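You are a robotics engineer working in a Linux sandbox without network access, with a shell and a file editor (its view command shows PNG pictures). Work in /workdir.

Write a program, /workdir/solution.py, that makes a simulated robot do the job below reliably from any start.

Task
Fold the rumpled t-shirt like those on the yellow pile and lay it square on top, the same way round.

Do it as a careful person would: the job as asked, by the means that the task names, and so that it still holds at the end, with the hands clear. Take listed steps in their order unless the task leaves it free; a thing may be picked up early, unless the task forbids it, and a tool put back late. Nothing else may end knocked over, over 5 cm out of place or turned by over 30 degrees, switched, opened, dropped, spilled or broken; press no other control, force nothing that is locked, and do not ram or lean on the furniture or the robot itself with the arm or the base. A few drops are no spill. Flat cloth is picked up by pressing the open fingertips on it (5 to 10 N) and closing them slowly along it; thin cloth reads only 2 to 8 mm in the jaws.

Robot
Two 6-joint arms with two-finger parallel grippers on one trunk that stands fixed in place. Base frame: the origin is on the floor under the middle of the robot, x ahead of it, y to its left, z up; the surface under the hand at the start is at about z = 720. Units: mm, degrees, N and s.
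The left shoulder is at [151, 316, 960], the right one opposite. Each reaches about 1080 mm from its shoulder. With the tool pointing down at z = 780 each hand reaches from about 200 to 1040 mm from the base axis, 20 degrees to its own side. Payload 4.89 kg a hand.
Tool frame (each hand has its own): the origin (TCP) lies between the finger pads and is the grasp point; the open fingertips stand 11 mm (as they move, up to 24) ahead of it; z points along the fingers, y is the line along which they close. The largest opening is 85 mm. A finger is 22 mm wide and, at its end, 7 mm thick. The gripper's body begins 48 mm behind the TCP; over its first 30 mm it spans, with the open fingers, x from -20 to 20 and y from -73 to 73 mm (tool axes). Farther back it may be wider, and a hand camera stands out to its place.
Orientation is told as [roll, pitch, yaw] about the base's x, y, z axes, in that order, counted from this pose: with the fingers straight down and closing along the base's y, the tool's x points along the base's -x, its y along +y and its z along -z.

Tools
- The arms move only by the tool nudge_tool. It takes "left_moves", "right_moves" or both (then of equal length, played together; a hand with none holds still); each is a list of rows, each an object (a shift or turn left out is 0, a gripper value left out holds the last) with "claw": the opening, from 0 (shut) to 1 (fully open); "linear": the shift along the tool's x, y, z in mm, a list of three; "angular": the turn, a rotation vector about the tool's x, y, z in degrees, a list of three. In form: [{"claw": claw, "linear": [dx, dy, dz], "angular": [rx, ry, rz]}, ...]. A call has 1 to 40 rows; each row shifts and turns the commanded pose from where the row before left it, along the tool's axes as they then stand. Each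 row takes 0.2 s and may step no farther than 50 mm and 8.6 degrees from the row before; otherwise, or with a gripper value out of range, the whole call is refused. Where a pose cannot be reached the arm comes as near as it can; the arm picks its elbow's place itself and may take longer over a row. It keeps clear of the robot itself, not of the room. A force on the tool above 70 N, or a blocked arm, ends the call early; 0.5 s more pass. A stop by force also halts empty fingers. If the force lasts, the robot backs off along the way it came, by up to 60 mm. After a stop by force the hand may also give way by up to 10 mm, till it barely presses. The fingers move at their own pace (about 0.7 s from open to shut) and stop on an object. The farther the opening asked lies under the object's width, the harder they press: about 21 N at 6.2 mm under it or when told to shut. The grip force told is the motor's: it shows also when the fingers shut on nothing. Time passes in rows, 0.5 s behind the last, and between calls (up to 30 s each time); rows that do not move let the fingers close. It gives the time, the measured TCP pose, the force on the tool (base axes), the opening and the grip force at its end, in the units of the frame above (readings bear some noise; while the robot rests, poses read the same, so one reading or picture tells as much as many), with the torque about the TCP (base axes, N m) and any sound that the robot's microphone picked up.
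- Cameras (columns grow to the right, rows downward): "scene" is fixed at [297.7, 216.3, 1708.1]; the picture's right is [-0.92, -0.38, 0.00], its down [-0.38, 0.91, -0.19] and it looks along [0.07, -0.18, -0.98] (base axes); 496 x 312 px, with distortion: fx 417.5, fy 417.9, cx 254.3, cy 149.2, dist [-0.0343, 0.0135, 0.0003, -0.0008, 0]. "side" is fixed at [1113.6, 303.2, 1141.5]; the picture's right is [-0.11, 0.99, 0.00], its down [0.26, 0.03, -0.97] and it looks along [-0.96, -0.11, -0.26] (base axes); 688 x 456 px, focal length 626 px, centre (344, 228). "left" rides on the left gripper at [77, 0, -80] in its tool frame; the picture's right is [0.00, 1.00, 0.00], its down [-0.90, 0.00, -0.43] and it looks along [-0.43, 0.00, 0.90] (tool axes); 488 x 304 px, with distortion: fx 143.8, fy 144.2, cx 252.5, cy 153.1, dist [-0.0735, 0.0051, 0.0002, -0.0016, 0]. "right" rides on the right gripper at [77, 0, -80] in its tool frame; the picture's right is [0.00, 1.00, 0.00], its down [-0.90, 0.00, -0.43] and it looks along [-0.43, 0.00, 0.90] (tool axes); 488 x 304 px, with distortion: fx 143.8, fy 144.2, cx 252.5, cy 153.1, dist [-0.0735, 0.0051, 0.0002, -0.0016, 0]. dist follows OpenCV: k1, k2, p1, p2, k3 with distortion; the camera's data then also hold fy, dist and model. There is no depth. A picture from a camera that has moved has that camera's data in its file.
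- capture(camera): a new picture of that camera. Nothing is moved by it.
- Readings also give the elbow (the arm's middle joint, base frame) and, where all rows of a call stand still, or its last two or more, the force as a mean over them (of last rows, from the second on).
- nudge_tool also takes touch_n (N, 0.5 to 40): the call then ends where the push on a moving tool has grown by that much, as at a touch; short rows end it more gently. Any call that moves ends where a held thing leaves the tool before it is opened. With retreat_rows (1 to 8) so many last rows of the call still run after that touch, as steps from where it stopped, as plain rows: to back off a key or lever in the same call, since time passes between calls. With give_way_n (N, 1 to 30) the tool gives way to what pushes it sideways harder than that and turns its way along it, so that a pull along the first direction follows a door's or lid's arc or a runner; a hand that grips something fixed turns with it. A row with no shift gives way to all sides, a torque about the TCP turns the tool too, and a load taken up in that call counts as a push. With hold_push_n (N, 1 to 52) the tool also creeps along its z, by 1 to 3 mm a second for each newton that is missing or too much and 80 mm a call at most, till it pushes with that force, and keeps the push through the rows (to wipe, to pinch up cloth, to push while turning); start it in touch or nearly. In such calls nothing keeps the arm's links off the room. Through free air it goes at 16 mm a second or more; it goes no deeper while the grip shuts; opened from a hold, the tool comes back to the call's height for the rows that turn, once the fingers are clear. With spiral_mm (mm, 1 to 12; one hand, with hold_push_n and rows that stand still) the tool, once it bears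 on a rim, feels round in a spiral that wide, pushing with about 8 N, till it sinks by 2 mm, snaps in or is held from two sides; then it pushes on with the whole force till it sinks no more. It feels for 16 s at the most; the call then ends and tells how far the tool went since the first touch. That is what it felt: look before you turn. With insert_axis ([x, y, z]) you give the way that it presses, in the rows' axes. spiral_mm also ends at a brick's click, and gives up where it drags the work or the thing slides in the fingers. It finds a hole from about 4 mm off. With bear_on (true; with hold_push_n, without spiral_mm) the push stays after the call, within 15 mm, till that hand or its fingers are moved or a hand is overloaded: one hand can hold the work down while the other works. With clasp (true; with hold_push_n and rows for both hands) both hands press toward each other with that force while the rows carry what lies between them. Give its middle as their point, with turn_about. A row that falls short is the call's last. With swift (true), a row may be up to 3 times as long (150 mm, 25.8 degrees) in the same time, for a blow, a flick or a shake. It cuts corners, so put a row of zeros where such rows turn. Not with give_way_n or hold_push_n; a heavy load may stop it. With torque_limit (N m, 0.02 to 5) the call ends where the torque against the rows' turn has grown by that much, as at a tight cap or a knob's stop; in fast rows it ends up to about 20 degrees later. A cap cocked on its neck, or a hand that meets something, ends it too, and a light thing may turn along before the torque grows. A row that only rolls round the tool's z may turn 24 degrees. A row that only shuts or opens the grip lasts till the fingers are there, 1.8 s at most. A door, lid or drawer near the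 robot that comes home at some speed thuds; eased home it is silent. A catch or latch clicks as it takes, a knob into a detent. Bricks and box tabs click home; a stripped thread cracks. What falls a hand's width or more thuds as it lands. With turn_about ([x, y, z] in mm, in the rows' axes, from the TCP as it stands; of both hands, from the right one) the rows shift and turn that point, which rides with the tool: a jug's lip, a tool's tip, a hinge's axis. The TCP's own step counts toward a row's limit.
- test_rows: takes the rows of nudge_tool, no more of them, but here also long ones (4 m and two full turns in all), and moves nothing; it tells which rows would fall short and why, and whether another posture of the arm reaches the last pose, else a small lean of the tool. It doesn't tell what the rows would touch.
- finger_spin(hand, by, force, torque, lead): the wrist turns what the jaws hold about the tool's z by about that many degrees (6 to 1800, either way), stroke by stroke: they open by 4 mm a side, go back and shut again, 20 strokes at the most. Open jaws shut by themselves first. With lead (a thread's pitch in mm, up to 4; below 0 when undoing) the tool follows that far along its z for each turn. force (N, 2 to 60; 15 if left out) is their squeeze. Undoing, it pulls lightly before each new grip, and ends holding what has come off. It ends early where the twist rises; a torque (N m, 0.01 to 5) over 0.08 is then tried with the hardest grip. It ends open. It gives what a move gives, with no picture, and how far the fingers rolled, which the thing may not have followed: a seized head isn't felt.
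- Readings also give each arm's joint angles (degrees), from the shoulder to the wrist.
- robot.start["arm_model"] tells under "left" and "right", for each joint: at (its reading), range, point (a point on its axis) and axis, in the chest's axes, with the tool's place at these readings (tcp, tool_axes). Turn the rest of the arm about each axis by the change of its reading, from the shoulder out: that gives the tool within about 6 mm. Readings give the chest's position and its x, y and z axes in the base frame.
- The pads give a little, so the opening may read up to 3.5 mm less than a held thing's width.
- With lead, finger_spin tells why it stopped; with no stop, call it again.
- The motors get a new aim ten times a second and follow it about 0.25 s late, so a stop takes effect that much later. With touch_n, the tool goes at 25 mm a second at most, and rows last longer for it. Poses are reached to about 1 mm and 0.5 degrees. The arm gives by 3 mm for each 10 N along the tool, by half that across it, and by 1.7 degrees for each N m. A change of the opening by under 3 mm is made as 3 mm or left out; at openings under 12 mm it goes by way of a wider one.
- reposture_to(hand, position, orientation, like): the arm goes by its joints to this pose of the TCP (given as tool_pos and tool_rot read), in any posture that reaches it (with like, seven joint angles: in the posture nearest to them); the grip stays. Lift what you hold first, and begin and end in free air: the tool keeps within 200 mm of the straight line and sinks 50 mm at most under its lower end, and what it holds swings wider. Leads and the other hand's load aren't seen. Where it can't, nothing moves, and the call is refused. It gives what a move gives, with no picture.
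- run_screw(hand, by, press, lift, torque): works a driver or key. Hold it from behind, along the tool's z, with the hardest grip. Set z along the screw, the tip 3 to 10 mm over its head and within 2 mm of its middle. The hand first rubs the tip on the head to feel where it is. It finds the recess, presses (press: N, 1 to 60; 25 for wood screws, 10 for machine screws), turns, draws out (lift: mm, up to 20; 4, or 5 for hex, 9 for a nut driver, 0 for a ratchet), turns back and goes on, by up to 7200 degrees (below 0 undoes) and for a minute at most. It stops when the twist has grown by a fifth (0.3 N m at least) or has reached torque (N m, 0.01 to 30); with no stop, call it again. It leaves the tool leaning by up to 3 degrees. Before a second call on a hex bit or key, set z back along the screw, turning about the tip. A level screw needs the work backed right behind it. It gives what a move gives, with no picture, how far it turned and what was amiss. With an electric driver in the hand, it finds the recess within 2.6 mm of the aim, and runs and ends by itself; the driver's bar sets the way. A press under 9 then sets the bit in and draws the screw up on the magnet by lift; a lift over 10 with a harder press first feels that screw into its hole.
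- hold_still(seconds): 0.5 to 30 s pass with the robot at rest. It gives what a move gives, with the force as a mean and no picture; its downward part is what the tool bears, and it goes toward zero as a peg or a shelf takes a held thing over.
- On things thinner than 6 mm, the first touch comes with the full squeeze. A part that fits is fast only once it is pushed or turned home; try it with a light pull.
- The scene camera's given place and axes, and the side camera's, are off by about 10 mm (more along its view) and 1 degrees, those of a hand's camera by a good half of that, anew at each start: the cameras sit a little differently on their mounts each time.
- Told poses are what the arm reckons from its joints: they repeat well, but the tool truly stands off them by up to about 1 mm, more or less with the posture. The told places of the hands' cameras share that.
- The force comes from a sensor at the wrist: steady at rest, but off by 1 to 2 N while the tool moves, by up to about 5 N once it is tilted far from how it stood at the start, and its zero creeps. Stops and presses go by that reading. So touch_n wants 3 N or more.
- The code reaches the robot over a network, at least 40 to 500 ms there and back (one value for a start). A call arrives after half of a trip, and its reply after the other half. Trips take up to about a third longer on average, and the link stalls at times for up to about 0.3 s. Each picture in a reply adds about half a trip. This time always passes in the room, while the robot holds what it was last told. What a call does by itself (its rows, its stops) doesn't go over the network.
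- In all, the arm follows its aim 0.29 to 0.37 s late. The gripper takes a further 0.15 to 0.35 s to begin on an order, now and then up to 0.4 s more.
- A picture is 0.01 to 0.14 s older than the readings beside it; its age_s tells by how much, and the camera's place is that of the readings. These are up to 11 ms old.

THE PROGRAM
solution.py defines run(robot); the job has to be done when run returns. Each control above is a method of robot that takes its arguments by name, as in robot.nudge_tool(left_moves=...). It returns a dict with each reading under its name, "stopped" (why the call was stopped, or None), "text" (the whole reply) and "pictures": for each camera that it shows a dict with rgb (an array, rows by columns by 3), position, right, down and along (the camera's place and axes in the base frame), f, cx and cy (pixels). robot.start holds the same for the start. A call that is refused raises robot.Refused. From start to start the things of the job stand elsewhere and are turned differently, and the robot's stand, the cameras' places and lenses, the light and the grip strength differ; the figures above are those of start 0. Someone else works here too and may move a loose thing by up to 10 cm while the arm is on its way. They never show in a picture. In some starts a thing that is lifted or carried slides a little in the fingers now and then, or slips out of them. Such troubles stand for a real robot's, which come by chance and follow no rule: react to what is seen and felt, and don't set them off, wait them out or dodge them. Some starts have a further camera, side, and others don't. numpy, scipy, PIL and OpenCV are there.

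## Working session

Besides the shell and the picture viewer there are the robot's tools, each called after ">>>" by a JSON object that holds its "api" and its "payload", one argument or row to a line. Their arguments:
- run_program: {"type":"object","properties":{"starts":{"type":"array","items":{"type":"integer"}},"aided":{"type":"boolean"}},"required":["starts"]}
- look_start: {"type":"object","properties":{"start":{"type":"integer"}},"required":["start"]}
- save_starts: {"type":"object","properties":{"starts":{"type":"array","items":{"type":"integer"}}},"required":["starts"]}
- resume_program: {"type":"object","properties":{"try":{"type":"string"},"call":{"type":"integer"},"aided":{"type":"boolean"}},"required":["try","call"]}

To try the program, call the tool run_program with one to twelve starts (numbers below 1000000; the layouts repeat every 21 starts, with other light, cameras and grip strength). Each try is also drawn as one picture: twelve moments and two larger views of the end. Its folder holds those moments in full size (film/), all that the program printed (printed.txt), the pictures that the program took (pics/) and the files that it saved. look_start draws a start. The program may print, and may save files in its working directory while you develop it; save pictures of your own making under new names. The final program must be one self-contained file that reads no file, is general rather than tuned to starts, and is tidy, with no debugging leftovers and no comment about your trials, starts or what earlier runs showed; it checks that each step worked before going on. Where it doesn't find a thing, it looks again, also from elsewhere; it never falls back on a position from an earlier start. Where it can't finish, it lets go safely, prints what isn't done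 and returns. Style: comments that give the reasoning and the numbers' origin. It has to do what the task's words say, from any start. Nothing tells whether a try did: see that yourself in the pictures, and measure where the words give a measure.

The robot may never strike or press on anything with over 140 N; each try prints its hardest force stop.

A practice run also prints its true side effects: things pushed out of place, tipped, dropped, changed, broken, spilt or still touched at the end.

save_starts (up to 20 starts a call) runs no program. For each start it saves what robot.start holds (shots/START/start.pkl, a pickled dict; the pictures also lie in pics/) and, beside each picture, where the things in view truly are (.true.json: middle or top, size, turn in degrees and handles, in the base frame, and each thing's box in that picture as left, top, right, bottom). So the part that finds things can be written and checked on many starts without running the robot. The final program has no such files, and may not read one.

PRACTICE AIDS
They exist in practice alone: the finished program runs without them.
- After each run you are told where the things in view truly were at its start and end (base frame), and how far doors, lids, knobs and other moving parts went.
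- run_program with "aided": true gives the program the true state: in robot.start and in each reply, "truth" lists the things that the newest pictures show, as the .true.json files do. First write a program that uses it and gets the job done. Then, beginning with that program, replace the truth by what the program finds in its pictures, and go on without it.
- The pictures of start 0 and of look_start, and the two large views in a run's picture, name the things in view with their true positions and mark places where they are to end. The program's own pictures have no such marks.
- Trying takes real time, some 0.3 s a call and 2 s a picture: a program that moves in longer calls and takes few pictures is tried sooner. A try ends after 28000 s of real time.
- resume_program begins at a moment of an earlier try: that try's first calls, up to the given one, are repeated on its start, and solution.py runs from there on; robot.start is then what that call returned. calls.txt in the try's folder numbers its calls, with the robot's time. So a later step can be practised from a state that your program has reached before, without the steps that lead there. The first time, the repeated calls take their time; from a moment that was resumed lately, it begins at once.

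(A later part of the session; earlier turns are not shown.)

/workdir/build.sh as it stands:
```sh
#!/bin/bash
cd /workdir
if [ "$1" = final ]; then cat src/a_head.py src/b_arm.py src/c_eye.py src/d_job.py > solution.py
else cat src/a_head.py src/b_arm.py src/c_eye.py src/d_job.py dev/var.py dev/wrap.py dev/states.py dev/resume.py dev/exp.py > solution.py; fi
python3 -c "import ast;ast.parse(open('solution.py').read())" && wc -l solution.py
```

```bash
cd /workdir && sed -n 1,330p src/d_job.py
```

```text
# ---------------------------------------------------------------- the job

TIME_LIMIT = 1500          # seconds; spreading, folding and stacking take 300 to 500
PINCH_Z = TABLE_Z + 4      # the pressing does the last millimetres
SHARED_SPOT = vec(540, 0)  # the middle of what both upright tools reach
BITE = 28                  # a pinch this wide holds well and leaves no lasting roll
BRUSH = 30                 # the way that an opened finger brushes on over a pinched edge
MISSING = "the shirt is neither on the table nor on the pile"


def footprint(*half):
    """Points all along an outline, given by its left half."""
    corners = np.array(half + tuple((u, -v) for u, v in reversed(half)), float)
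    return np.concatenate([np.linspace(a, b, 5)[:-1] for a, b in zip(corners, np.roll(corners, -1, 0))])


# The table that the shirt and the hands need in laying it down; u runs from the hands the way they went.
TRAILED = footprint((-20, 20), (-200, 90), (-420, 90), (-490, 40))
WIDE_LAID = footprint((25, 295), (-90, 295), (-200, 190), (-375, 175))
SLEEVES_LAID = footprint((25, 265), (-90, 265), (-200, 175), (-375, 175))
HEM_LAID = footprint((25, 180), (-150, 175), (-285, 220), (-355, 260), (-415, 170), (-460, 50))


def edge_strokes(hold, stations):
    """Strokes for two hands that pinch an edge at the sides of the frame hold, closing along its u.

    Each station gives the edge's middle, its height, its turn since the pinch and the hands' span.
    """
    return [[Way(at_height(xy + side * span / 2 * leftward(toward(hold.angle + turn)), z), hold.angle + turn - 90)
             for xy, z, turn, span in stations] for side in (1, -1)]


def leant(strokes, direction, angles, shares):
    """The strokes with the fingertips swung one way: by an angle for each stroke, times a share for each waypoint."""
    return [[way._replace(lean=lean_to(direction, angle * share)) for way, share in zip(stroke, shares)]
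            for stroke, angle in zip(strokes, angles)]


def part(tracks, first, last=None):
    return {h: track[first:last] for h, track in tracks.items()}


class Job:
    def __init__(self, robot):
        self.hands = Hands(robot)
        self.mounts = {h: np.zeros(6) for h in HANDS}
        self.table = self.pile = self.shirt_at = None
        self.home = None       # the pile's own place, while it is drawn in
        self.misses = 0        # pinches in a row that took nothing
        self.lays = 0          # tries to spread the shirt since it last hung from one hand

    # ------------------------------------------------------------ looking

    def picture(self, h):
        return remounted(self.hands.capture(h), self.mounts[h])

    def viewpoint(self, point, z):
        """The pose that puts a hand's camera over a point, with the fingers out of its way.

        The camera sees from 22 degrees behind the tool's axis to the fingertips
        40 degrees before it; a lean of 10 degrees centres that range.
        """
        return Way(at_height(point + (68, 0), z - 116), 0.0, lean_to(vec(-1, 0), 10), claw=1.0)

    def view_over(self, point, z):
        """A picture from as nearly above a point as the nearer arm allows."""
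        h = "left" if point[1] > 0 else "right"
        base = self.hands.arms[h].base[:2]
        outward, distance = unit(point - base), np.linalg.norm(point - base)
        if distance < 740:
            pose = self.viewpoint(base + outward * max(distance, 260), z)
        else:
            # Turned round and leaning outward, the hand carries its camera 36 mm beyond
            # the fingertips. Stopping 70 mm short keeps the fingers out of the way.
            tip = base + outward * (min(distance - 70, 980) - 36)
            pose = Way(at_height(tip, z - 124), bearing(outward) + 168 * SIDE[h], lean_to(outward, 20), claw=1.0)
        self.hands.travel({h: pose, OTHER[h]: self.hands.parked(OTHER[h])})
        return self.picture(h)

    def views_of_print(self, middle):
        """A view from above, the height of the print there, and how sure that height is."""
        aside = self.view_over(middle + (0, 130), TABLE_Z + 360)
        above = self.view_over(middle, TABLE_Z + 360)
        return (above, *print_height(above, aside, middle))

    def survey(self, ahead=520):
        """Find the table, the cameras' errors, the pile and the rumpled shirt."""
        views = [(h, self.hands.robot.start["pictures"][h]) for h in HANDS]
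        # Other yaws and heights tell a camera's own error from the table's place.
        for x, y, z, yaw in ((40, 250, 1080, 0), (0, 250, 1060, -90), (0, 280, 1060, 70), (0, 230, 940, 0)):
            self.hands.travel({h: Way(vec(ahead + x, y * SIDE[h], z), yaw * SIDE[h], claw=1.0) for h in HANDS})
            views += [(h, self.hands.capture(h)) for h in HANDS]
        self.table = Table([view for _, view in views])
        self.mounts = self.table.calibrate(views)
        # Fingers and arms hide parts of each view, so the views vote; 40 mm is half a heap's height.
        tops = [top_view(remounted(view, self.mounts[h]), TABLE_Z + 40) for h, view in views]
        cloth, table = (sum(test(top).astype(int) for top in tops) for test in (is_cloth, is_table))
        things = patches(opened((cloth > table) & (self.table.inset_of(GRID) > 0), 15), 120 * 120)
        self.pile = self.find_pile(things)
        middles = [GRID[thing].mean(0) for thing in things]
        self.shirt_at = next((m for m in middles if self.pile.distance(m) > 0), SHARED_SPOT)

    def find_pile(self, things):
        """Look closely at each patch of cloth, the squarest first, till one is a printed pile."""
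        def squareness(thing):
            return thing.sum() * CELL ** 2 / np.prod(cv2.minAreaRect(GRID[thing].astype(np.float32))[1])

        for thing in sorted(things, key=squareness, reverse=True):
            middle = GRID[thing].mean(0)
            view, top, agreement = self.views_of_print(middle)
            pile = measure_pile(view, middle, top) if agreement > 0.6 else None
            if pile:
                return pile
        raise Setback("no pile in sight")

    def check_pile(self):
        """Measure the pile anew, as someone may have moved it."""
        for _ in range(3):
            near = self.pile.frame.origin
            pile = measure_pile(self.view_over(near, TABLE_Z + 360), near, self.pile.top)
            if not pile:
                return self.survey()
            self.pile = pile
            if np.linalg.norm(pile.frame.origin - near) < 30:
                return

    def clearance(self, points):
        """How far points lie from the table's edges and from the pile, which the hand's body must pass."""
        return np.minimum(self.table.inset_of(points), self.pile.distance(points) - 20)

    def loose_cloth(self, view, least_area, z=CLOTH_Z):
        image = top_view(view, z)
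        mask = opened(is_cloth(image), 3) & (self.table.inset_of(GRID) > 0) & ~self.pile.cover(view)
        return [Outline(patch, image) for patch in patches(mask, least_area)]

    def look(self, height=510, z=CLOTH_Z):
        """The shirt's outline from straight above; if it is not where it was, look all over the table."""
        middle = self.table.corners().mean(0)
        for spot in [self.shirt_at] + [middle + (corner - middle) / 2 for corner in self.table.corners()]:
            for _ in range(3):
                found = self.loose_cloth(self.view_over(spot, TABLE_Z + height), 80 * 80, z)
                if not found:
                    break
                self.shirt_at = (found[0].hull.min(0) + found[0].hull.max(0)) / 2
                if (abs(self.shirt_at - spot) < (45, 120)).all():
                    break
                spot = self.shirt_at
            if found:
                return found[0]
        raise Lost("no loose shirt in sight")

    def place(self, outline, angle, leeway=20, near=SHARED_SPOT):
        """A frame, turned about as asked, in which the outline lies on free table near a spot."""
        middles = near + np.mgrid[-120:121:10, -300:301:10].reshape(2, -1).T
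        centre = (outline.min(0) + outline.max(0)) / 2
        best, best_score = None, -np.inf
        for turn in range(-leeway, leeway + 1, 5):
            axes = Frame((0, 0), angle + turn)
            offsets = (outline - centre) @ np.array([axes.u, axes.v])
            free = self.clearance(middles[:, None] + offsets).min(1)
            scores = np.minimum(free, 45) - 0.8 * abs(turn) - 0.001 * (((middles - near) * (2, 1)) ** 2).sum(1)
            if scores.max() > best_score:
                best, best_score = Frame(middles[scores.argmax()] - axes.point(*centre), axes.angle), scores.max()
        return best

    # ------------------------------------------------------------ pinching

    def bite(self):
        """The width of the next pinch: wider after each miss."""
        return BITE + 8 * self.misses

    def inset(self):
        """How far inside an edge to pinch, so that the outer finger stands just on it."""
        return self.bite() / 2 + 2

    def take(self, choices, extra_width=0):
        """Pinch at the start of the best of several sets of strokes; gives the tracks that follow."""
        tracks, margin = self.hands.assign(choices)
        if margin < 5:
            raise Setback("the arms cannot reach the shirt")
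        try:
            self.hands.pinch({h: track[0] for h, track in tracks.items()}, self.bite() + extra_width)
        except Miss:
            self.misses = min(self.misses + 1, 3)
            raise
        self.misses = 0
        return part(tracks, 1)

    def take_tip(self, shirt, tip, pointing):
        """Pinch a tip of cloth with a free hand, the fingers on either side of it if they can be."""
        spot = at_height(shirt.inside(tip, self.bite()), PINCH_Z)
        self.take([[[Way(spot, pointing + turn)]] for turn in (0, 30, -30, 60, -60)], 6)

    def insist(self, step, *arguments):
        """Do a step that looks and then pinches; after a miss, look and pinch again."""
        for _ in range(2):
            try:
                return step(*arguments)
            except Miss:
                pass
        return step(*arguments)

    # ------------------------------------------------------------ spreading the shirt

    def flatten(self):
        """Work the shirt till it lies flat on its face with its collar towards the robot."""
        while self.hands.state["t"] < TIME_LIMIT:
            if self.hands.held:
                self.stretch_out()
            shirt = self.look()
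            hem, sleeves = shirt.hem(), shirt.sleeves()
            if hem and shirt.is_spread(hem) and not shirt.is_face_up(hem) and abs(wrap(hem.angle - 180)) < 45:
                return hem
            # It takes one lay by the sleeves and two by the hem. Many more mean a misread outline.
            self.lays += 1
            if hem and self.lays < 8:
                self.lay_by_hem(shirt, hem)
            elif sleeves and self.lays < 2 + self.misses:
                self.lay_by_sleeves(shirt, sleeves)
            else:
                self.take_by_an_end(shirt)
        raise Setback("the shirt is not spread out")

    def take_by_an_end(self, shirt):
        """Pinch a rumpled shirt where it sticks out most, and where there is room for the hand.

        If it lies stretched between two ends, those have been tried, so take what is farthest from both.
        """
        a, b = shirt.ends()
        if np.linalg.norm(b - a) > BODY_LENGTH - 30:
            scores = abs((shirt.hull - a) @ leftward(unit(b - a)))
        else:
            scores = np.linalg.norm(shirt.hull - shirt.middle, axis=1)
        scores += 4 * np.minimum(self.clearance(shirt.hull), 50)
        scores -= np.maximum(np.linalg.norm(shirt.hull - SHARED_SPOT, axis=1) - 300, 0)
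        tip = shirt.hull[scores.argmax()]
        self.take_tip(shirt, tip, bearing(tip - shirt.middle))

    def stretch_out(self):
        """From any hold, get two far ends of the shirt and lay it down by them.

        What hangs lowest is what lies farthest along the cloth. Taking that with
        the other hand, again and again, leads to both sleeves or to a sleeve and
        the opposite hem corner: the only pairs that stretch beyond the sleeves' span.
        """
        hands, self.lays = self.hands, 0
        goal = self.place(WIDE_LAID, 0, 15)
        hang = goal.point(-400, 0)
        for _ in range(6):
            holder, = hands.held
            lane = self.place(TRAILED, 90 * SIDE[holder], 30)
            self.trail(holder, lane)
            self.insist(self.take_trailing_end, OTHER[holder], lane)
            span = min(hands.span(), SLEEVE_SPAN - 20)
            hands.move({h: [hands.shifted(h, z=max(0, 860 - hands.at[h].tip[2])),
                            Way(at_height(hang + SIDE[h] * span / 2 * goal.v, TABLE_Z + 385), -90 * SIDE[h])]
                        for h in HANDS})
            if hands.tauten(DIAGONAL - 10) > SLEEVE_SPAN + 10:
                return self.lay(goal, 330)
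            # With the hands near each other, the end that is let go falls clear of the pile.
            hands.move(hands.spaced(280))
            hands.release([holder], 50 * SIDE[holder] * goal.v, 60, 20)
        raise Setback("no two far ends found")

    def trail(self, holder, lane):
        """Let the shirt hang from one hand and trail its end along the lane, under the other's camera."""
        hands, free = self.hands, OTHER[holder]
        yaw, landing = -45 * SIDE[holder], lane.point(-440, 0)
        away = hands.parked(free)._replace(tip=vec(330, 620 * SIDE[free], 1060))
        self.shirt_at = lane.point(-220, 0)
        hands.move({holder: [hands.shifted(holder, z=max(0, 950 - hands.at[holder].tip[2])),
                             Way(at_height(self.shirt_at, TABLE_Z + 470), yaw),
                             Way(at_height(landing, TABLE_Z + DIAGONAL + 15), yaw),
                             Way(at_height(lane.origin, TABLE_Z + 220), yaw)],
                    free: [hands.parked(free), away, away, self.viewpoint(landing, TABLE_Z + 380)]})

    def take_trailing_end(self, h, lane):
        if self.misses:
            self.hands.travel({h: self.viewpoint(lane.point(-440, 0), TABLE_Z + 380)})
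        for shirt in self.loose_cloth(self.picture(h), 40 * 40):
            tip = shirt.farthest(-lane.u)
            if abs(lane.local(tip)[1]) < 200 and lane.local(tip)[0] < -100:
                return self.take_tip(shirt, tip, lane.angle + 180)
        raise Setback("the shirt's end is not in sight")

    def lay(self, goal, length):
        """Lay the hanging shirt down, drawing the held edge to the goal and a little beyond its own length."""
        hands = self.hands
        middle = (hands.at["left"].tip + hands.at["right"].tip) / 2
        # The hands start off level, so that the lowest end trails as it touches down.
        stations = [middle + at_height(100 * goal.u, -80), at_height(goal.origin, TABLE_Z + 6)]
        hands.move({h: [way._replace(tip=way.tip - middle + stations[0]), Way(way.tip - middle + stations[1], way.yaw)]
                    for h, way in hands.at.items()})
        hands.release(HANDS, BRUSH * goal.u)
        self.shirt_at = goal.point(-length / 2, 0)

    def relay(self, shirt, grips, length, outline, directions, extra_width, limit):
        """Lift the shirt by two points and lay it down anew, in the first of the ways that the arms can do.

        A direction is the way the hands go in laying, and whether that turns the shirt over.
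        """
        middle, span = (grips[0] + grips[1]) / 2, np.linalg.norm(grips[0] - grips[1])
        normal = leftward(unit(grips[0] - grips[1]))
        hold = Frame(middle, bearing(normal * np.sign((middle - shirt.middle) @ normal)))
        for angle, over in directions:
            # Half a turn would cross the arms.
            if abs(wrap(angle + 180 * over - hold.angle)) > 140:
                continue
            goal = self.place(outline, angle)
            turn = wrap(goal.angle + 180 * over - hold.angle)
            hang, top = goal.point(-length - 40, 0), length + 15
            stations = [(middle, PINCH_Z, 0, span)]
            stations += [(middle + (hang - middle) * way, TABLE_Z + top * rise, turn * turned, span - 6)
                         for way, rise, turned in ((0.3, 0.45, 0), (0.55, 0.75, 1 / 3), (0.8, 0.95, 2 / 3), (1, 1, 1))]
            stations += [(hang, TABLE_Z + top, turn, limit), (goal.origin, PINCH_Z, turn, limit)]
            # Where the shirt hangs to one side, the nearer wrist has to lean away from the other arm.
            outward = toward(180 + wrap(goal.angle) / 2)
            choices = [leant(edge_strokes(hold, stations), outward, leans, (0, 0, 0.4, 0.8, 1, 1, 0))
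                       for leans in ((0, 0), (25, 0), (0, 25), (45, 0), (0, 45))]
            if self.hands.assign(choices)[1] > SAFE_MARGIN:
                self.hands.move(part(self.take(choices, extra_width), 0, -2))
                self.hands.tauten(limit)
                return self.lay(goal, length)
        self.take_by_an_end(shirt)

    def lay_by_sleeves(self, shirt, sleeves):
        """Hanging from its sleeves the body falls open. Turning it over lets the collar flop on top."""
        body = bearing(shirt.middle - (sleeves[0] + sleeves[1]) / 2)
```

```bash
cd /workdir && sed -n 330,600p src/d_job.py
```

```text
        body = bearing(shirt.middle - (sleeves[0] + sleeves[1]) / 2)
        angles = sorted((0, 180, 90, -90), key=lambda a: abs(wrap(a - body)) + 40 * (a % 180 != 0))
        self.relay(shirt, sleeves, 370, SLEEVES_LAID, [(a, True) for a in angles[:2]], 14, SLEEVE_SPAN + 10)

    def lay_by_hem(self, shirt, hem):
        """Hanging from its hem the shirt spreads fully; it may need a quarter turn on the way.

        The sleeves come to lie out when the shirt is turned over, so a quarter turn should end face up.
        """
        grips = [shirt.corner(hem, -1, side, self.inset(), 16) for side in (1, -1)]
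        face_up = shirt.is_face_up(hem)
        directions = [(0, face_up)] + [(angle, over) for over in (not face_up, face_up) for angle in (90, -90)]
        self.relay(shirt, grips, BODY_LENGTH - 15, HEM_LAID, directions, 0, BODY_WIDTH + 10)

    # ------------------------------------------------------------ folding

    def fold(self, grips, direction, distances):
        """Carry the pinched places over by their distances, on arcs low enough not to pull the rest along."""
        strokes = []
        for grip, distance in zip(grips, distances):
            stroke = [Way(at_height(grip, PINCH_Z), bearing(direction) - 90)]
            for phase in np.linspace(0, np.pi, 7)[1:]:
                xy = grip + direction * distance * (1 - np.cos(phase)) / 2
                z = TABLE_Z + 10 * phase / np.pi + 0.375 * distance * np.sin(phase)
                stroke.append(stroke[0]._replace(tip=at_height(xy, z)))
            strokes.append(stroke)
        self.hands.move(self.take([strokes]), step=35)
        self.hands.release(HANDS, BRUSH * direction)

    def fold_side(self, frame, side):
        """Fold one side in by its hem corner and its sleeve; the frame lies at the middle of the hem."""
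        shirt = self.look()
        line = self.pile.width / 2 - 2      # the last fold presses the sides out a little
        if side < 0:
            # The second fold runs parallel to where the first one really is.
            edge, crookedness = shirt.side_edge(frame, 1)
            if crookedness > 15 or abs(frame.local(edge.point(240, 0))[1] - line) > 22:
                raise Setback("the first side is not folded straight")
            frame = Frame(edge.point(0, -line), edge.angle)
        grips = [shirt.corner(frame, -1, side, 18, self.inset()),
                 shirt.inside(shirt.farthest(side * frame.v + 0.35 * frame.u), 17 + self.bite())]
        self.fold(grips, -side * frame.v, [2 * (side * frame.local(grip)[1] - line) for grip in grips])

    def fold_in_half(self, angle):
        """Bring the hem up to the collar."""
        shirt = self.look()
        strip = fit_box(shirt.points, Frame(shirt.middle, angle), CLOTH_Z)
        frame = strip.frame
        u, v = frame.local(shirt.hull).T
        if (strip.length < BODY_LENGTH - 45 or abs(strip.width - self.pile.width) > 22
                or abs(v).max() > strip.width / 2 + 17):
            raise Setback("the sides are not folded to the pile's width")
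        grips = [shirt.corner(frame, -1, side, self.inset(), 24) for side in (1, -1)]
        # The collar's points stand 18 mm above the back of the neck.
        self.fold(grips, frame.u, [u.max() - 18 - strip.length / 2 - 2 * frame.local(grip)[0] for grip in grips])
        self.shirt_at = frame.point(strip.length / 4, 0)

    # ------------------------------------------------------------ onto the pile

    def slide_pile(self, goal):
        """Clasp the pile's lowest shirt by its two ends and slide the pile into the frame goal."""
        hands, pile = self.hands, self.pile
        ends = {h: SIDE[h] * np.sign(pile.frame.u[1]) for h in HANDS}
        across = np.clip(pile.frame.local(SHARED_SPOT)[1], -55, 55)

        def poses(frames, places, z=TABLE_Z + 13):
            """Shut fingers at half a shirt's height, the hands and their cameras leaning away from the pile."""
            return {h: [Way(at_height(f.point(*places[h]), z), bearing(ends[h] * f.u) - 180 * SIDE[h],
                            lean_to(-ends[h] * f.u, 20), 0.0) for f in frames] for h in HANDS}

        def clasp(tracks):
            # 10 N holds with some three times the pile's friction on the table.
            hands.move(tracks, step=15, hold_push_n=10, clasp=True)
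            hands.at.update({h: hands.at[h]._replace(tip=hands.tip(h)) for h in HANDS})
            if abs(hands.span() - pile.length - 20) > 30:
                raise Setback("the pile is not between the hands")

        beside = {h: (ends[h] * (pile.length / 2 + 38), across) for h in HANDS}
        hands.travel({h: track[0] for h, track in poses([pile.frame], beside, pile.top + 80).items()})
        hands.move(poses([pile.frame], beside), step=30)
        clasp({h: [hands.shifted(h, rows=10)] for h in HANDS})
        turn = wrap(goal.angle - pile.frame.angle)
        frames = [Frame(pile.frame.origin + (goal.origin - pile.frame.origin) * t, pile.frame.angle + turn * t)
                  for t in np.linspace(0, 1, 9)[1:]]
        clasp(poses(frames, {h: pile.frame.local(hands.tip(h)[:2]) for h in HANDS}))
        pile.frame = goal
        hands.move({h: poses([goal], beside)[h] + poses([goal], beside, pile.top + 110)[h] for h in HANDS})

    def reach_pile(self):
        """Find the pile as it lies now. If the hands cannot get over it side by side, draw it in."""
        self.check_pile()
        frame = self.pile.frame
        if abs(frame.angle) > 45 or frame.origin[0] > 800:
            self.home = frame
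            # 330 mm beyond the folded shirt's middle leaves room for a hand between the two.
            self.slide_pile(Frame((self.shirt_at[0] + 330, -110 * frame.u[1]), np.clip(frame.angle, -35, 35)))
            self.check_pile()

    def return_pile(self):
        self.slide_pile(self.home)
        self.home = None

    def stack(self, angle):
        """Lift the packet by its foot, hang it over the pile's collar edge and lower it face up."""
        pile = self.pile
        shirt = self.look(330, TABLE_Z + 14)
        packet = fit_box(shirt.points, Frame(shirt.middle, angle), TABLE_Z + 28)
        if max(abs(packet.length - pile.length), abs(packet.width - pile.width), packet.distance(shirt.hull).max()) > 21:
            raise Setback("the folded shirt is not square")
        # The pinch has to be deep enough to keep both halves, or the sides unroll as it hangs.
        bite = self.bite() + 12
        grips = [shirt.corner(packet.frame, -1, side, bite / 2 + 1, 22) for side in (1, -1)]
        middle, span = (grips[0] + grips[1]) / 2, np.linalg.norm(grips[0] - grips[1])
        hold = Frame(middle, packet.frame.angle + 180)
        goal = Frame(pile.frame.origin, pile.frame.angle + 180)
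        turn = wrap(pile.frame.angle - hold.angle)
        hanging = packet.length - bite + 22
        high = pile.top + hanging + 20
        stations = [(middle, PINCH_Z + 3, 0, span), (hold.point(-0.3 * hanging, 0), TABLE_Z + 0.6 * hanging, 0, span),
                    (hold.point(-0.7 * hanging, 0), high, 0, span), (goal.point(-pile.length / 2 - 25, 0), high, turn, span)]
        # The hands swing about the collar's edge, with 35 mm of slack at first so that it stays put.
        for slant in (97, 75, 55, 35, 15, 0):
            u, z = (hanging - 35 * min(1, slant / 55)) * toward(slant)
            stations.append((goal.point(u - packet.length / 2 - 17, 0), pile.top + z + 20, turn, span))
        # The opened fingers brush the foot outward as they rise, and leave over the shirt.
        foot = stations[-1][0]
        stations += [(foot + 22 * goal.u, pile.top + 42, turn, span), (foot + 22 * goal.u, pile.top + 70, turn, span),
                     (pile.frame.origin, pile.top + 130, turn, span)]
        # Close to the robot the wrists may have to lean away from it, the left one first.
        shares = np.interp(range(len(stations)), (4, 7), (0, 1))
        tracks = self.take([leant(edge_strokes(hold, stations), goal.u, leans, shares)
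                            for leans in ((0, 0), (15, 0), (22, 15), (30, 30))], 12)
        self.hands.move(part(tracks, 0, 3), step=40)
        self.hands.move(part(tracks, 3, -3), step=25)
        self.hands.let_go(part(tracks, -3))

    def fault_on_pile(self):
        """What is wrong with the shirt on the pile, or None."""
        pile = self.pile
        view, height, agreement = self.views_of_print(pile.frame.origin)
        emblem, match = find_print(view, height, pile.frame, pile.frame.angle + np.arange(-12, 13, 2))
        along, across = pile.frame.local(emblem.origin) - pile.emblem
        points = cloth_near(view, pile.frame.origin, pile.top + 14)
        beyond = np.inf if points is None else np.sort(pile.distance(points))[-10]
        self.seen = (height - pile.top, agreement, match, along, across, wrap(emblem.angle - pile.frame.angle), beyond)
        if agreement > 0.6 and match > 0.7 and height < pile.top + 8:
            return MISSING
        if agreement < 0.6 or match < 0.65 or height > pile.top + 48:
            return "the shirt does not lie smooth and face up on the pile"
        if max(abs(along) - 5, abs(across), beyond) > 20 or abs(wrap(emblem.angle - pile.frame.angle)) > 8:
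            return "the shirt does not lie square on the pile"
        return None

    def take_off_pile(self):
        """Pinch the shirt in the middle and lift it straight up, lest it drag the pile's top one along."""
        hands, pile = self.hands, self.pile
        points = cloth_near(self.view_over(pile.frame.origin, TABLE_Z + 360), pile.frame.origin, pile.top + 14)
        middle = pile.frame.origin if points is None else points.mean(0)
        # Pressed together, a folded shirt is under 14 mm thick.
        self.take([[[Way(at_height(middle, pile.top + 14), pile.frame.angle + turn)]] for turn in (90, 0)], 14)
        holder, = hands.held
        hands.move({holder: [hands.shifted(holder, z=440)]})

    # ------------------------------------------------------------ the whole

    def recover(self):
        """After a setback keep the shirt in one hand if it is in the air, else let it go."""
        hands = self.hands
        raised = [h for h in hands.held if hands.has_cloth(h) and hands.at[h].tip[2] > TABLE_Z + 110]
        hands.held = set(sorted(raised, key=lambda h: self.clearance(hands.at[h].tip[:2]))[-1:])
        hands.send({h: [{"claw": 0.5}] for h in HANDS if h not in hands.held})
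        with suppress(Setback):
            hands.back_off()
        hands.held = set(filter(hands.has_cloth, hands.held))

    def put_down(self):
        """Lower a shirt that hangs from one hand onto the free middle of the table."""
        hands = self.hands
        for holder in list(hands.held):
            lane = self.place(TRAILED, 90 * SIDE[holder], 30)
            with suppress(Setback):
                self.trail(holder, lane)
                hands.move({holder: [hands.shifted(holder, -120 * lane.u, -170)]})
                hands.release([holder])

    def attempt(self):
        """Spread, fold and stack the shirt; gives what is wrong with it then, or None."""
        try:
            if self.home:
                # Spreading needs the whole table, but first make sure that the shirt is not on the pile.
                self.put_down()
                self.look()
                self.check_pile()
                self.return_pile()
            hem = self.flatten()
        except Lost:
            return self.fault_on_pile()
        for side in (1, -1):
            self.insist(self.fold_side, hem, side)
        self.insist(self.fold_in_half, hem.angle)
        self.reach_pile()
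        self.insist(self.stack, hem.angle)
        return self.fault_on_pile()

    def work(self):
        """Gives what is left undone, or None."""
        fault, setbacks = "the shirt is not folded", 0
        while self.hands.state["t"] < TIME_LIMIT and setbacks < 15:
            try:
                if not self.pile:
                    # Each further survey looks from elsewhere.
                    self.survey(520 + 90 * (setbacks % 3))
                fault = self.attempt()
                if not fault or fault == MISSING or self.hands.state["t"] > TIME_LIMIT - 450:
                    break
                self.insist(self.take_off_pile)
            except Setback as trouble:
                repeated, fault, setbacks = fault == str(trouble), str(trouble), setbacks + 1
                self.recover()
                if repeated:
                    self.put_down()
        return fault

    def leave(self):
        """Empty the hands, put the pile back where it was, and draw the arms away."""
        self.put_down()
        for _ in range(3):
            try:
                if self.home:
                    self.return_pile()
                return self.hands.travel({h: self.hands.parked(h) for h in HANDS})
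            except Setback:
                self.recover()
                with suppress(Setback):
                    self.check_pile()


def run(robot):
    job = Job(robot)
    fault = job.work()
    job.leave()
    if job.home:
        print("Not done: the pile is not back in its place")
    print("Not done: " + fault if fault else "The shirt lies folded on the pile.")
```

```bash
cd /workdir && cat mock.py mockall.sh dev/var.py dev/wrap.py dev/resume.py dev/exp.py sumlog.py lastlooks.py v.py
```

```text
"""Kinematic stand-in: scripted shirt shapes, only to catch exceptions and bad plans."""
import sys,os,pickle,glob,time,json
import numpy as np, cv2
from scipy.spatial.transform import Rotation as Rot
os.makedirs('/workdir/tmp/mock',exist_ok=True); os.chdir('/workdir/tmp/mock')
for f in glob.glob('*'): os.remove(f)
sys.path.insert(0,'/workdir'); import solution as S
from solution import *
lay=int(sys.argv[1]); FACE=int(sys.argv[2]) if len(sys.argv)>2 else 1
PILES={16:(345,-425,-5),17:(384,-359,-4),0:(370,-327,14),1:(470,-341,-1),13:(501,-318,-25),14:(528,-330,-23),19:(441,-379,8),2:(483,-317,8),3:(448,-402,18),5:(525,-384,-31),7:(457,-363,-31),9:(498,-394,-18),6:(464,-297,-1),10:(417,-288,0),11:(486,-316,3),12:(441,-314,-3),15:(473,-328,-16),18:(414,-307,-13),20:(562,-372,9),4:(1073,-74,81),8:(991,-91,104)}
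st=pickle.load(open(f'/workdir/shots/{lay}/start.pkl','rb'))
TB=S.Table([st['pictures'][h] for h in HANDS]); TB.calibrate([(h,st['pictures'][h]) for h in HANDS]); print('table',TB.edges.round())
if lay in(4,8): TB.edges[2]=TB.edges[0]+1250
else: TB.edges[1]=TB.edges[3]-1250
PF=Frame(PILES[lay][:2],PILES[lay][2])
half=[(0,172),(305,172),(300,212),(378,257),(435,165),(480,50)]
FLAT=half+[(u,-v) for u,v in half[::-1]]
def rect(u0,u1,v0,v1): return [(u0,v0),(u1,v0),(u1,v1),(u0,v1)]
class R:
    class Refused(Exception): pass
    def __init__(s):
        s.pos={h:np.array(st[h+'_tool_pos']) for h in HANDS}; s.R={h:Rot.from_euler('xyz',st[h+'_tool_rot'],degrees=True).as_matrix()@TOOL_DOWN for h in HANDS}
        s.op={h:85. for h in HANDS}; s.t=0; s.stage='heap'; s.up=bool(FACE); s.ptop=780; s.ends=None
        s.frame=Frame((420,200) if lay not in(4,8) else (500,-180),30); s.poly=[(150,0),(60,90),(-100,80),(-120,-70),(40,-90)]; s.ink=[]
        s.start=dict(st); s.start.update(s.read()); s.start['pictures']={h:s.render(h) for h in HANDS}; s.ntaut=0
        s.start['truth']=[dict(name='tour t-shirt',centre=[{v:k for k,v in S._HEAPS.items()}[lay],0,0])] if hasattr(S,'_HEAPS') else []
    def read(s,stopped=None):
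        o=dict(t=round(s.t,1),stopped=stopped,text='t: 0',pictures={})
        for h in HANDS:
            o[h+'_tool_pos']=s.pos[h].round(1).tolist(); o[h+'_tool_rot']=Rot.from_matrix(s.R[h]@TOOL_DOWN).as_euler('xyz',degrees=True).round(1).tolist(); o[h+'_opening']=s.op[h]; o[h+'_contact_force']=[0,0,0]
        return o
    def tip(s,h): return s.pos[h]+24*s.R[h][:,2]
    def nudge_tool(s,touch_n=None,hold_push_n=None,clasp=None,**k):
        global PF
        if clasp:
            for h in HANDS: s.pos[h]=s.pos[h]+0
            a=s.tip('left')-s.tip('right'); e=unit(a)*(np.linalg.norm(a)-250)/2; s.pos['left']=s.pos['left']-e; s.pos['right']=s.pos['right']+e
            F0=Frame((s.tip('left')+s.tip('right'))[:2]/2,bearing(a))
        assert len({len(r) for r in k.values()})==1
        stop=None; held=[h for h in HANDS if s.op[h]<5]; tips={h:s.tip(h) for h in HANDS}
        worst=(999,)
        for i in range(len(next(iter(k.values())))):
            if i: worst=min(worst,s.gap()+(i,))
            for key,rows in k.items():
                h=key.split('_')[0]; assert 1<=len(rows)<=40; json.dumps(rows); r=rows[i]
                l=np.array(r.get('linear',[0,0,0.]));a=np.array(r.get('angular',[0,0,0.])); assert np.linalg.norm(l)<=50 and np.linalg.norm(a)<=8.6,(l,a)
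                s.pos[h]=s.pos[h]+s.R[h]@l; s.R[h]=s.R[h]@Rot.from_rotvec(a,degrees=True).as_matrix()
                if 'claw' in r: assert 0<=r['claw']<=1; s.op[h]=max(r['claw']*85,2.)
        worst=min(worst,s.gap()+(i,))
        if worst[0]<30: S.log('   TIGHT',worst); print('TIGHT',[f.name for f in __import__('traceback').extract_stack() if 'solution' in f.filename and f.name not in('traced','run','work','attempt','send','nudge_tool')],worst)
        s.t+=.2*len(rows)+.8+4*bool(hold_push_n)
        fn=[f.name for f in __import__('traceback').extract_stack()]
        if clasp:
            F1=Frame((s.tip('left')+s.tip('right'))[:2]/2,bearing(s.tip('left')-s.tip('right'))); PF=Frame(F1.point(*F0.local(PF.origin)),PF.angle+F1.angle-F0.angle); print('pile',PF.origin.round(),round(PF.angle))
        if 'slide_pile' in fn: return s.read()
        if touch_n:
            s.ntaut+=1; span=(500 if s.ntaut==1 else 585) if 'stretch_out' in fn else 530 if 'lay_by_sleeves' in fn else 330
            m=(s.pos['left']+s.pos['right'])/2; d=unit(s.pos['left']-s.pos['right'])
            for h in HANDS: s.pos[h]=m+SIDE[h]*d*span/2
            stop='the force on the tool changed by as much as was asked'
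        if 'trail' in fn and len(held)==1:
            h=held[0]; s.frame=Frame(s.tip(h)[:2],bearing(s.tip(OTHER[h])-s.tip(h)-vec(68,0,0))); s.poly=[(100,40),(100,-40),(400,-50),(450,0),(400,60)]; s.ink=[]
        if len(held)==2 and s.op['left']>5:
            m=(tips['left']+tips['right'])[:2]/2; line=unit((tips['left']-tips['right'])[:2]); n=leftward(line)
            if 'lay' in fn:
                n=n*np.sign(n@(m-s.last)); f=Frame(m,bearing(-n))
                if 'stretch_out' in fn: s.frame=f; s.poly=[(0,295),(0,-295),(60,-290),(180,-190),(280,140),(190,170),(150,110)]; s.ink=[]
                elif 'lay_by_sleeves' in fn:
                    s.frame=Frame(f.point(370,0),f.angle+180); hf=[(0,172),(305,172),(340,230),(370,260)]; s.poly=hf+[(u,-v) for u,v in hf[::-1]]; s.ink=[] if s.up else [rect(330,360,-25,25)]
                else:
                    if s.turned_over(f): s.up=not s.up
                    s.frame=Frame(f.point(-15,0),f.angle); s.poly=FLAT; s.ink=[rect(320,400,-30,30)] if s.up else []
            elif 'stack' in fn: s.poly=None; s.ptop=805
            elif 'fold_side' in fn:
                sg=np.sign(s.frame.local(s.grab)[1]); s.poly=[(u,sg*min(sg*v,95)) for u,v in s.poly]
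            elif 'fold' in fn:
                s.poly=rect(240,480,-95,95)
        if hold_push_n and len(k)==2: s.grab=(s.tip('left')+s.tip('right'))[:2]/2; s.line0=(s.tip('left')-s.tip('right'))[:2]
        if 'take_off_pile' in fn: s.ptop=780
        if touch_n: s.last=(s.tip('left')+s.tip('right'))[:2]/2
        return s.read(stop)
    def gap(s):
        L=[]
        for h in HANDS:
            A=Arm(st,h); A.orientation=lambda w,h=h:s.R[h]; yaw=bearing(-s.R[h][:,0]); hd=A.heading(s.tip(h)); L.append(A.links(Way(s.tip(h),hd+wrap(yaw-hd))))
        g=segment_gaps(L[0][0],L[1][0])-Arm.RADII[:,None]-Arm.RADII[None]; i,j=np.unravel_index(g.argmin(),g.shape); N='shoulder upper fore w1 w2 hand jaws cam'.split()
        return min((round(g.min()),N[i]+'-'+N[j]),(round(L[0][1])+10,'left limit'),(round(L[1][1])+10,'right limit'))
    def turned_over(s,f): return np.sign(s.frame.v@s.line0)!=np.sign(f.v@(s.tip('left')-s.tip('right'))[:2])
    def render(s,h):
        v=dict(st['pictures'][h]); A=s.R[h]
        v.update(position=s.pos[h]+A@[77,0,-80],right=A@[0,1,0],down=A@unit(vec(-.9,0,-.43)),along=A@unit(vec(-.43,0,.9)))
        im=np.full((304*3,488*3,3),(120,100,100),np.uint8)
        def poly(P,z,c):
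            P=np.array(P,float); Q=np.concatenate([np.linspace(a,b,30) for a,b in zip(P,np.roll(P,-1,0))])
            c_=(on_plane(Q,z)-v['position'])@np.array([v['right'],v['down'],v['along']]).T; x=c_[:,:2]/np.maximum(c_[:,2:],1); r=np.linalg.norm(x,axis=1,keepdims=True); x*=np.minimum(1,2.9/r)
            W=v['position']+np.c_[x,np.ones(len(x))]@np.array([v['right'],v['down'],v['along']])*100
            cv2.fillPoly(im,[np.round((project(v,W)*3+1)*8).astype(np.int32)],c,shift=3)
        poly(TB.corners(),720,(100,150,115))
        if s.poly: poly([s.frame.point(*q) for q in s.poly],722,(210,160,60))
        for k in s.ink if s.poly else []: poly([s.frame.point(*q) for q in k],722,(70,60,60))
        for z in(730,750,772,s.ptop-8): poly([PF.point(*q) for q in rect(-116,116,-103,103)],z,(210,160,60))
        poly([PF.point(*q) for q in rect(-35,39,-24,40)],s.ptop,(70,60,60)); poly([PF.point(*q) for q in rect(-81,-45,-50,66)],s.ptop,(140,110,60))
        v['rgb']=cv2.resize(im,(488,304),interpolation=cv2.INTER_AREA); return v
    def capture(s,camera): s.t+=.3; return dict(s.read(),pictures={camera:s.render(camera)})
t=time.time(); r=R(); S.run(r); print('cpu',round(time.time()-t,1),'t',round(r.t))
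f=$1; shift
for l in "$@"; do echo "== $l $f"; python3 mock.py $l $f 2>&1 | grep -v "^table\|shoulders\|^The shirt\|^\[\|None$" | tail -6; grep -E "<assign>" tmp/mock/log.txt | sed 's/, .*//; s/.*(//' | tr '\n' ' '; grep "<place>" tmp/mock/log.txt | sed 's/.*>//' | tr -d "'\n"; echo; grep SETBACK tmp/mock/log.txt | head -3; if grep -q Traceback tmp/mock/log.txt; then break; fi; done

DEV_LIMIT=600
SCAN=True
FRESH=None


# ======================= development wrapper =======================
import time as _time, pickle as _pickle, sys as _sys, traceback as _tb
_LOG=open('log.txt','a')
def log(*a): print(*a,file=_LOG,flush=True)
def _stack():
    f=_sys._getframe(2); names=[]
    while f:
        n=f.f_code.co_name
        if f.f_code.co_filename==_stack.__code__.co_filename and n not in('run','_run','send','<listcomp>','<dictcomp>','capture','picture','<lambda>','call','traced','<module>'): names.append(n)
        f=f.f_back
    return names[::-1]
def _i(a): return str(np.round(a).astype(int).tolist()).replace(' ','')
class Spy:
    def __init__(s,r):
        s.r=r; s.start=r.start; s.Refused=r.Refused; s.n=0; s.t0=_time.time(); s.truth=r.start.get('truth') or []; s.o=r.start; s.job=None
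    def shirt(s):
        for t in s.truth:
            if t['name']=='tour t-shirt': return t
    def nudge_tool(s,**k):
        o=s.r.nudge_tool(**k); s.n+=1; s.o=o
        n=max(len(k.get(h+'_moves',[])) for h in HANDS)
        log(f"#{s.n} {'.'.join(_stack()[-3:])}[{n}] t={o['t']} w={_time.time()-s.t0:.0f}",(o.get('stopped') or '')[:60],*[f"{h[0]}:{_i(o[h+'_tool_pos'])}{_i(o[h+'_tool_rot'])} o{o[h+'_opening']} F{_i(o[h+'_contact_force'])}" for h in HANDS if h+'_moves' in k])
        extra=[l[:200] for l in o['text'].split('\n') if not l.startswith(('stop','t:','left_','right_','chest','left joints','right joints','taken'))]
        if extra: log('    !!',extra)
        return o
    def capture(s,camera,tag=None):
        o=s.r.capture(camera=camera); s.n+=1; s.truth=o.get('truth') or []
        st=[n for n in _stack() if n not in('view_over','look','views_of_print','insist')]; tag=tag or (st[-1] if st else 'end'); t=s.shirt()
        log(f'#{s.n} LOOK {camera} {tag}',_i(np.array(t['own_corners']+[t['neck']])) if t else '',t['lies_open'] if t else '',t['top_z'] if t else '')
        p=o['pictures'][camera]
        _pickle.dump(dict(p=remounted(p,s.job.mounts[camera]) if camera in HANDS else p,truth=s.truth,table=s.job.table and (s.job.table.angle,s.job.table.edges),pile=s.job.pile and (s.job.pile.frame.origin,s.job.pile.frame.angle,s.job.pile.length,s.job.pile.width,s.job.pile.top),mounts=s.job.mounts),open(f'look_{s.n:03d}_{tag}_{camera}.pkl','wb'))
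        return o
def _trace(cls,name,fmt=None):
    f=getattr(cls,name)
    def traced(self,*a,**k):
        try: r=f(self,*a,**k)
        except Setback as e:
            log(f'  <{name}> SETBACK',e); raise
        if fmt: log(f'  <{name}>',fmt(self,r,*a))
        return r
    setattr(cls,name,traced)
_trace(Hands,'tauten',lambda s,r,*a:round(r))
_trace(Hands,'pinch')
_trace(Hands,'move')
_trace(Hands,'assign',lambda s,r,*a:(round(r[1]) if r[0] else None,r[0] and {h:(_i(t[0].tip),round(t[0].yaw),_i(t[-1].tip)) for h,t in r[0].items()}))
_trace(Job,'survey',lambda s,r,*a:(round(s.table.angle,1),_i(s.table.edges),{h:np.round(m,1).tolist() for h,m in s.mounts.items()},'pile',_i(s.pile.frame.origin),round(s.pile.frame.angle,1),round(s.pile.length),round(s.pile.width),s.pile.top))
_trace(Job,'place',lambda s,r,*a:(_i(r.origin),round(r.angle)))
_trace(Outline,'hem',lambda s,r:r and (_i(r.origin),round(r.angle,1),'spread',s.is_spread(r),'up',s.is_face_up(r),'ink',s.print_area,'area',s.area))
_trace(Outline,'sleeves',lambda s,r:r and _i(r))
_trace(Outline,'side_edge',lambda s,r,f,*a:(np.round(f.local(np.array([r[0].point(30,0),r[0].point(400,0)]))[:,1]).tolist(),round(r[1])))
_trace(Job,'check_pile',lambda s,r:(_i(s.pile.frame.origin),round(s.pile.frame.angle,1),round(s.pile.length),round(s.pile.width),s.pile.top,_i(s.pile.emblem)))
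_trace(Job,'fault_on_pile',lambda s,r:(r,'h,agree,match,along,across,angle,beyond',np.round(s.seen,2).tolist()))
for _n in('slide_pile','take_off_pile','fold_side','fold_in_half','stack','flatten','stretch_out','take'): _trace(Job,_n)
_fit=fit_box
def fit_box(points,frame,top):
    b=_fit(points,frame,top); l=b.frame.local(points); us=np.linspace(-b.length/2+25,b.length/2-45,4)
    log('  <box>',_i(b.frame.origin),round(b.frame.angle,1),round(b.length),round(b.width),'out',round(b.distance(points).max()),'widths',_i(np.nan_to_num(edge_profile(l,1,1,us)-edge_profile(l,1,-1,us))))
    return b
_HEAPS={374:0,443:1,391:2,361:3,527:4,449:5,413:6,353:7,467:8,375:9,363:10,399:11,394:12,400:13,370:14,423:15,397:16,373:17,421:18,478:19,479:20}
_run=run
def _piles(spy): log('PILE',[(_i(x['centre']),x['yaw']) for x in spy.truth if x['name'].startswith('folded')])
def run(robot):
    global TIME_LIMIT
    spy=Spy(robot); t=spy.shirt()
    layout=t and _HEAPS.get(int(round(t['centre'][0])))
    log('layout',layout); TIME_LIMIT=DEV_LIMIT
    init=Job.__init__
    def _init(self,r): init(self,r); spy.job=self
    Job.__init__=_init
    fault=Job.fault_on_pile
    def _fault(self):
        r=fault(self); print(round(spy.o['t']),r,np.round(self.seen,2).tolist()); _piles(spy)
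        if SCAN: scan(self,spy,self.pile.frame.origin,790)
        return r
    Job.fault_on_pile=_fault
    try:
        if FRESH: FRESH(Job(spy),spy)
        else: _run(spy)
    except Exception:
        log(_tb.format_exc()); print(_tb.format_exc()[-400:])

_full=run
def run(robot):
    if robot.start['t']<1: return _full(robot)
    st=STATES[min(STATES,key=lambda t:abs(t-robot.start['t']))]
    spy=Spy(robot); spy.start=dict(robot.start)
    log('resumed',st['name'],robot.start['t'],list(robot.start))
    if 'arm_model' not in spy.start:
        spy.start['arm_model']={h:{'point':[[60,420*SIDE[h],0]]} for h in HANDS}; spy.start['chest position']=[0,0,960]
    job=spy.job=Job(spy)
    job.table=Table.__new__(Table); job.table.angle,job.table.edges=st['table'][0],vec(*st['table'][1])
    job.pile=Folded(Frame(*st['pile'][:2]),*st['pile'][2:]); job.pile.emblem=vec(-20,8); job.mounts={h:vec(*m) for h,m in st['mounts'].items()}
    job.shirt_at=vec(*st['shirt'])
    try: experiment(job,spy,st['name'])
    except Exception: log(_tb.format_exc()); print(_tb.format_exc()[-600:])
def peek(spy,tag,cam='side'):
    try: spy.capture(cam,tag)
    except Exception as e: log('no',cam,e)
def finish(job,spy):
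    job.fault_on_pile(); print(np.round(job.seen,2).tolist())
    log('PILE',[(_i(x['centre']),x['yaw']) for x in spy.truth if x['name'].startswith('folded')])
    peek(spy,'end')
def low_views(job,spy,frame,z,h='right'):
    job.hands.travel({h:Way(at_height(frame.point(30,190),z+15),frame.angle+90,lean_to(-frame.v,55),claw=1.)}); spy.capture(h,'low')
def pat(job,spy,spots,z,force=8):
    hands=job.hands
    for s in spots:
        hands.travel({h:w._replace(tip=at_height(w.tip,z+50)) for h,w in s.items()})
        hands.move({h:[w._replace(tip=at_height(w.tip,z))] for h,w in s.items()})
        hands.send({h:[{}]*2 for h in s},hold_push_n=force)
        for h in s: hands.at[h]=hands.at[h]._replace(tip=hands.tip(h))
        hands.move({h:[hands.shifted(h,z=50)] for h in s})
def scan(job,spy,middle,z,tag='scan'):
    h='left' if middle[1]>0 else 'right'
    if middle[0]>700: return
    for d in ((-25,85),(10,0),(-25,-85)):
        job.hands.travel({h:job.viewpoint(middle+d,z+275),OTHER[h]:job.hands.parked(OTHER[h])}); spy.capture(h,tag)

def experiment(job,spy,name): pass
def far_test(job,spy):
    job.survey(); _piles(spy)
    job.shirt_at=vec(460,0)
    job.reach_pile(); _piles(spy)
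    job.return_pile(); job.check_pile(); _piles(spy)
import sys,re
for f in sys.argv[1:]:
    out=[];last=None;t=0;n=0
    for l in open(f+'/log.txt'):
        m=re.match(r'#(\d+) (\S+)\[\d+\] t=([\d.]+)',l)
        if m: t=int(float(m[3]));n=m[1]
        x=None
        if '<tauten>' in l: x='T'+l.split()[1]
        elif 'SETBACK' in l: x=f'!{n}@{t}:'+l.split('SETBACK')[1].strip()[:70]
        elif '<hem> (' in l: x='HEM(%s,%s)'%('S' if re.search(r"'spread', (np\.)?True",l) else '-','up' if re.search(r"'up', (np\.)?True",l) else 'dn')+f'@{t}'
        elif '<sleeves> [' in l: x='SL'
        elif '<sleeves> None' in l: x='?'
        elif 'LOOK' in l and l.split()[3] not in('flatten','survey','find_pile','take_lowest'): x=l.split()[3]
        if x and x!=last: out.append(x)
        if x: last=x
    print(f.split('start')[1],' '.join(out)[:700],f'END@{t}')
import sys,glob,re
for d in sys.argv[2:]:
    fs=sorted(glob.glob(f'runs/{d}/look_*_{sys.argv[1]}_*.pkl')); ns=[int(re.search(r'look_(\d+)',f)[1]) for f in fs]
    print(*[f for f,n in zip(fs,ns) if n+2 not in ns and n>19])
# usage: v.py out cols scale mode files...   mode: o (ortho) | raw | z (zoom on shirt) | p (zoom on pile)
import sys,pickle,cv2,numpy as np
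exec(''.join(open('/workdir/src/'+f).read() for f in('a_head.py','b_arm.py','c_eye.py')))
from mont import mont
out,cols,scale,mode=sys.argv[1],int(sys.argv[2]),float(sys.argv[3]),sys.argv[4]
ims=[];labs=[]
for f in sys.argv[5:]:
    d=pickle.load(open(f,'rb'));p=d['p']
    t=[x for x in d.get('truth') or [] if x['name']=='tour t-shirt']
    pts=np.array(t[0]['own_corners']+[t[0]['neck']]) if t else []
    if mode=='raw':
        im=p['rgb'][...,::-1].copy(); uv=project(p,pts) if len(pts) else []
    else:
        z=722;c=vec(560,20);r=(380,480);res=2
        if mode=='z': c=vec(*t[0]['centre'][:2]) if t else c; r=(290,290); res=1.5
        if mode=='p': c=d['pile'][0]; r=(190,190); res=1; z=790
        X,Y=np.meshgrid(np.arange(c[0]+r[0],c[0]-r[0],-res),np.arange(c[1]+r[1],c[1]-r[1],-res),indexing='ij')
        im=top_view(p,z,np.stack([X,Y],-1)).clip(0,255).astype(np.uint8)[...,::-1].copy()
        px=lambda q:((Y[0,0]-q[1])/res,(X[0,0]-q[0])/res)
        uv=[px(q) for q in pts]
        if mode=='p':
            P=Folded(Frame(*d['pile'][:2]),*d['pile'][2:]); cv2.polylines(im,[np.array([px(q) for q in P.corners()],np.int32)],True,(0,0,255),1)
    for q,n in zip(uv,'HHSSN'): cv2.putText(im,n,(int(q[0])-4,int(q[1])+4),0,0.4,(255,0,0),1)
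    ims.append(im);labs.append(f.replace('runs/','').replace('start','s').replace('.pkl','').replace('look_','').replace('_left','').replace('_right',''))
cv2.imwrite(out,mont(ims,cols,scale,labs))
```

```bash
cd /workdir && sed -i 's/min(sg\*v,95)/min(sg*v,101)/; s/rect(240,480,-95,95)/rect(245,476,-103,103)/' mock.py && ./build.sh && for l in 0 4 8; do echo "== $l"; python3 mock.py $l 1 2>&1 | tail -12; grep SETBACK tmp/mock/log.txt | head; grep "<box>" tmp/mock/log.txt | tail -4; done
```

```text
1519 solution.py
== 0
table [ 178. -803.  881.  443.]
241 None [24.0, 1.0, 0.94, 0.1, -0.01, 0.0, 0.94]
The shirt lies folded on the pile.
cpu 4.9 t 247
  <box> [370,-327] 14.0 233 206 out 0 widths [206,206,207,207]
  <box> [513,110] -180.1 480 202 out 1 widths [204,202,202,202]
  <box> [370,-327] 13.9 233 207 out 0 widths [207,207,207,206]
  <box> [392,110] -180.0 222 198 out 1 widths [198,200,198,198]
== 4
table [ 311. -373. 1396.  334.]
TIGHT ['reach_pile', 'slide_pile', 'clasp', 'move'] (5, 'right limit', 1)
pile [1073.  -74.] 81
pile [ 801. -108.] 35
292 None [26.0, 1.0, 0.94, -0.06, -0.06, 0.0, 1.24]
pile [ 801. -109.] 35
pile [1073.  -74.] 81
The shirt lies folded on the pile.
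cpu 5.3 t 322
  <box> [591,0] -180.0 480 202 out 1 widths [202,202,202,202]
  <box> [1073,-74] 80.9 233 207 out 0 widths [207,207,206,207]
  <box> [801,-108] 35.2 233 207 out 0 widths [206,207,207,207]
  <box> [472,0] -180.0 222 198 out -1 widths [198,198,198,198]
== 8
table [ 316. -373. 1332.  304.]
pile [991. -91.] 104
pile [ 781. -107.] 35
294 None [24.0, 0.99, 0.94, -0.01, 0.02, 0.0, 1.39]
pile [ 781. -107.] 35
pile [991. -91.] 104
The shirt lies folded on the pile.
cpu 5.4 t 324
  <box> [571,10] -180.0 480 202 out 1 widths [202,202,202,202]
  <box> [991,-91] 103.9 233 207 out 0 widths [207,207,206,207]
  <box> [781,-107] 35.2 233 207 out 0 widths [207,207,207,208]
  <box> [452,10] -180.0 222 198 out -1 widths [198,198,198,198]
```

```bash
cd /workdir && echo "FRESH=far_test" >> dev/exp.py && ./build.sh
```

```text
1520 solution.py
```

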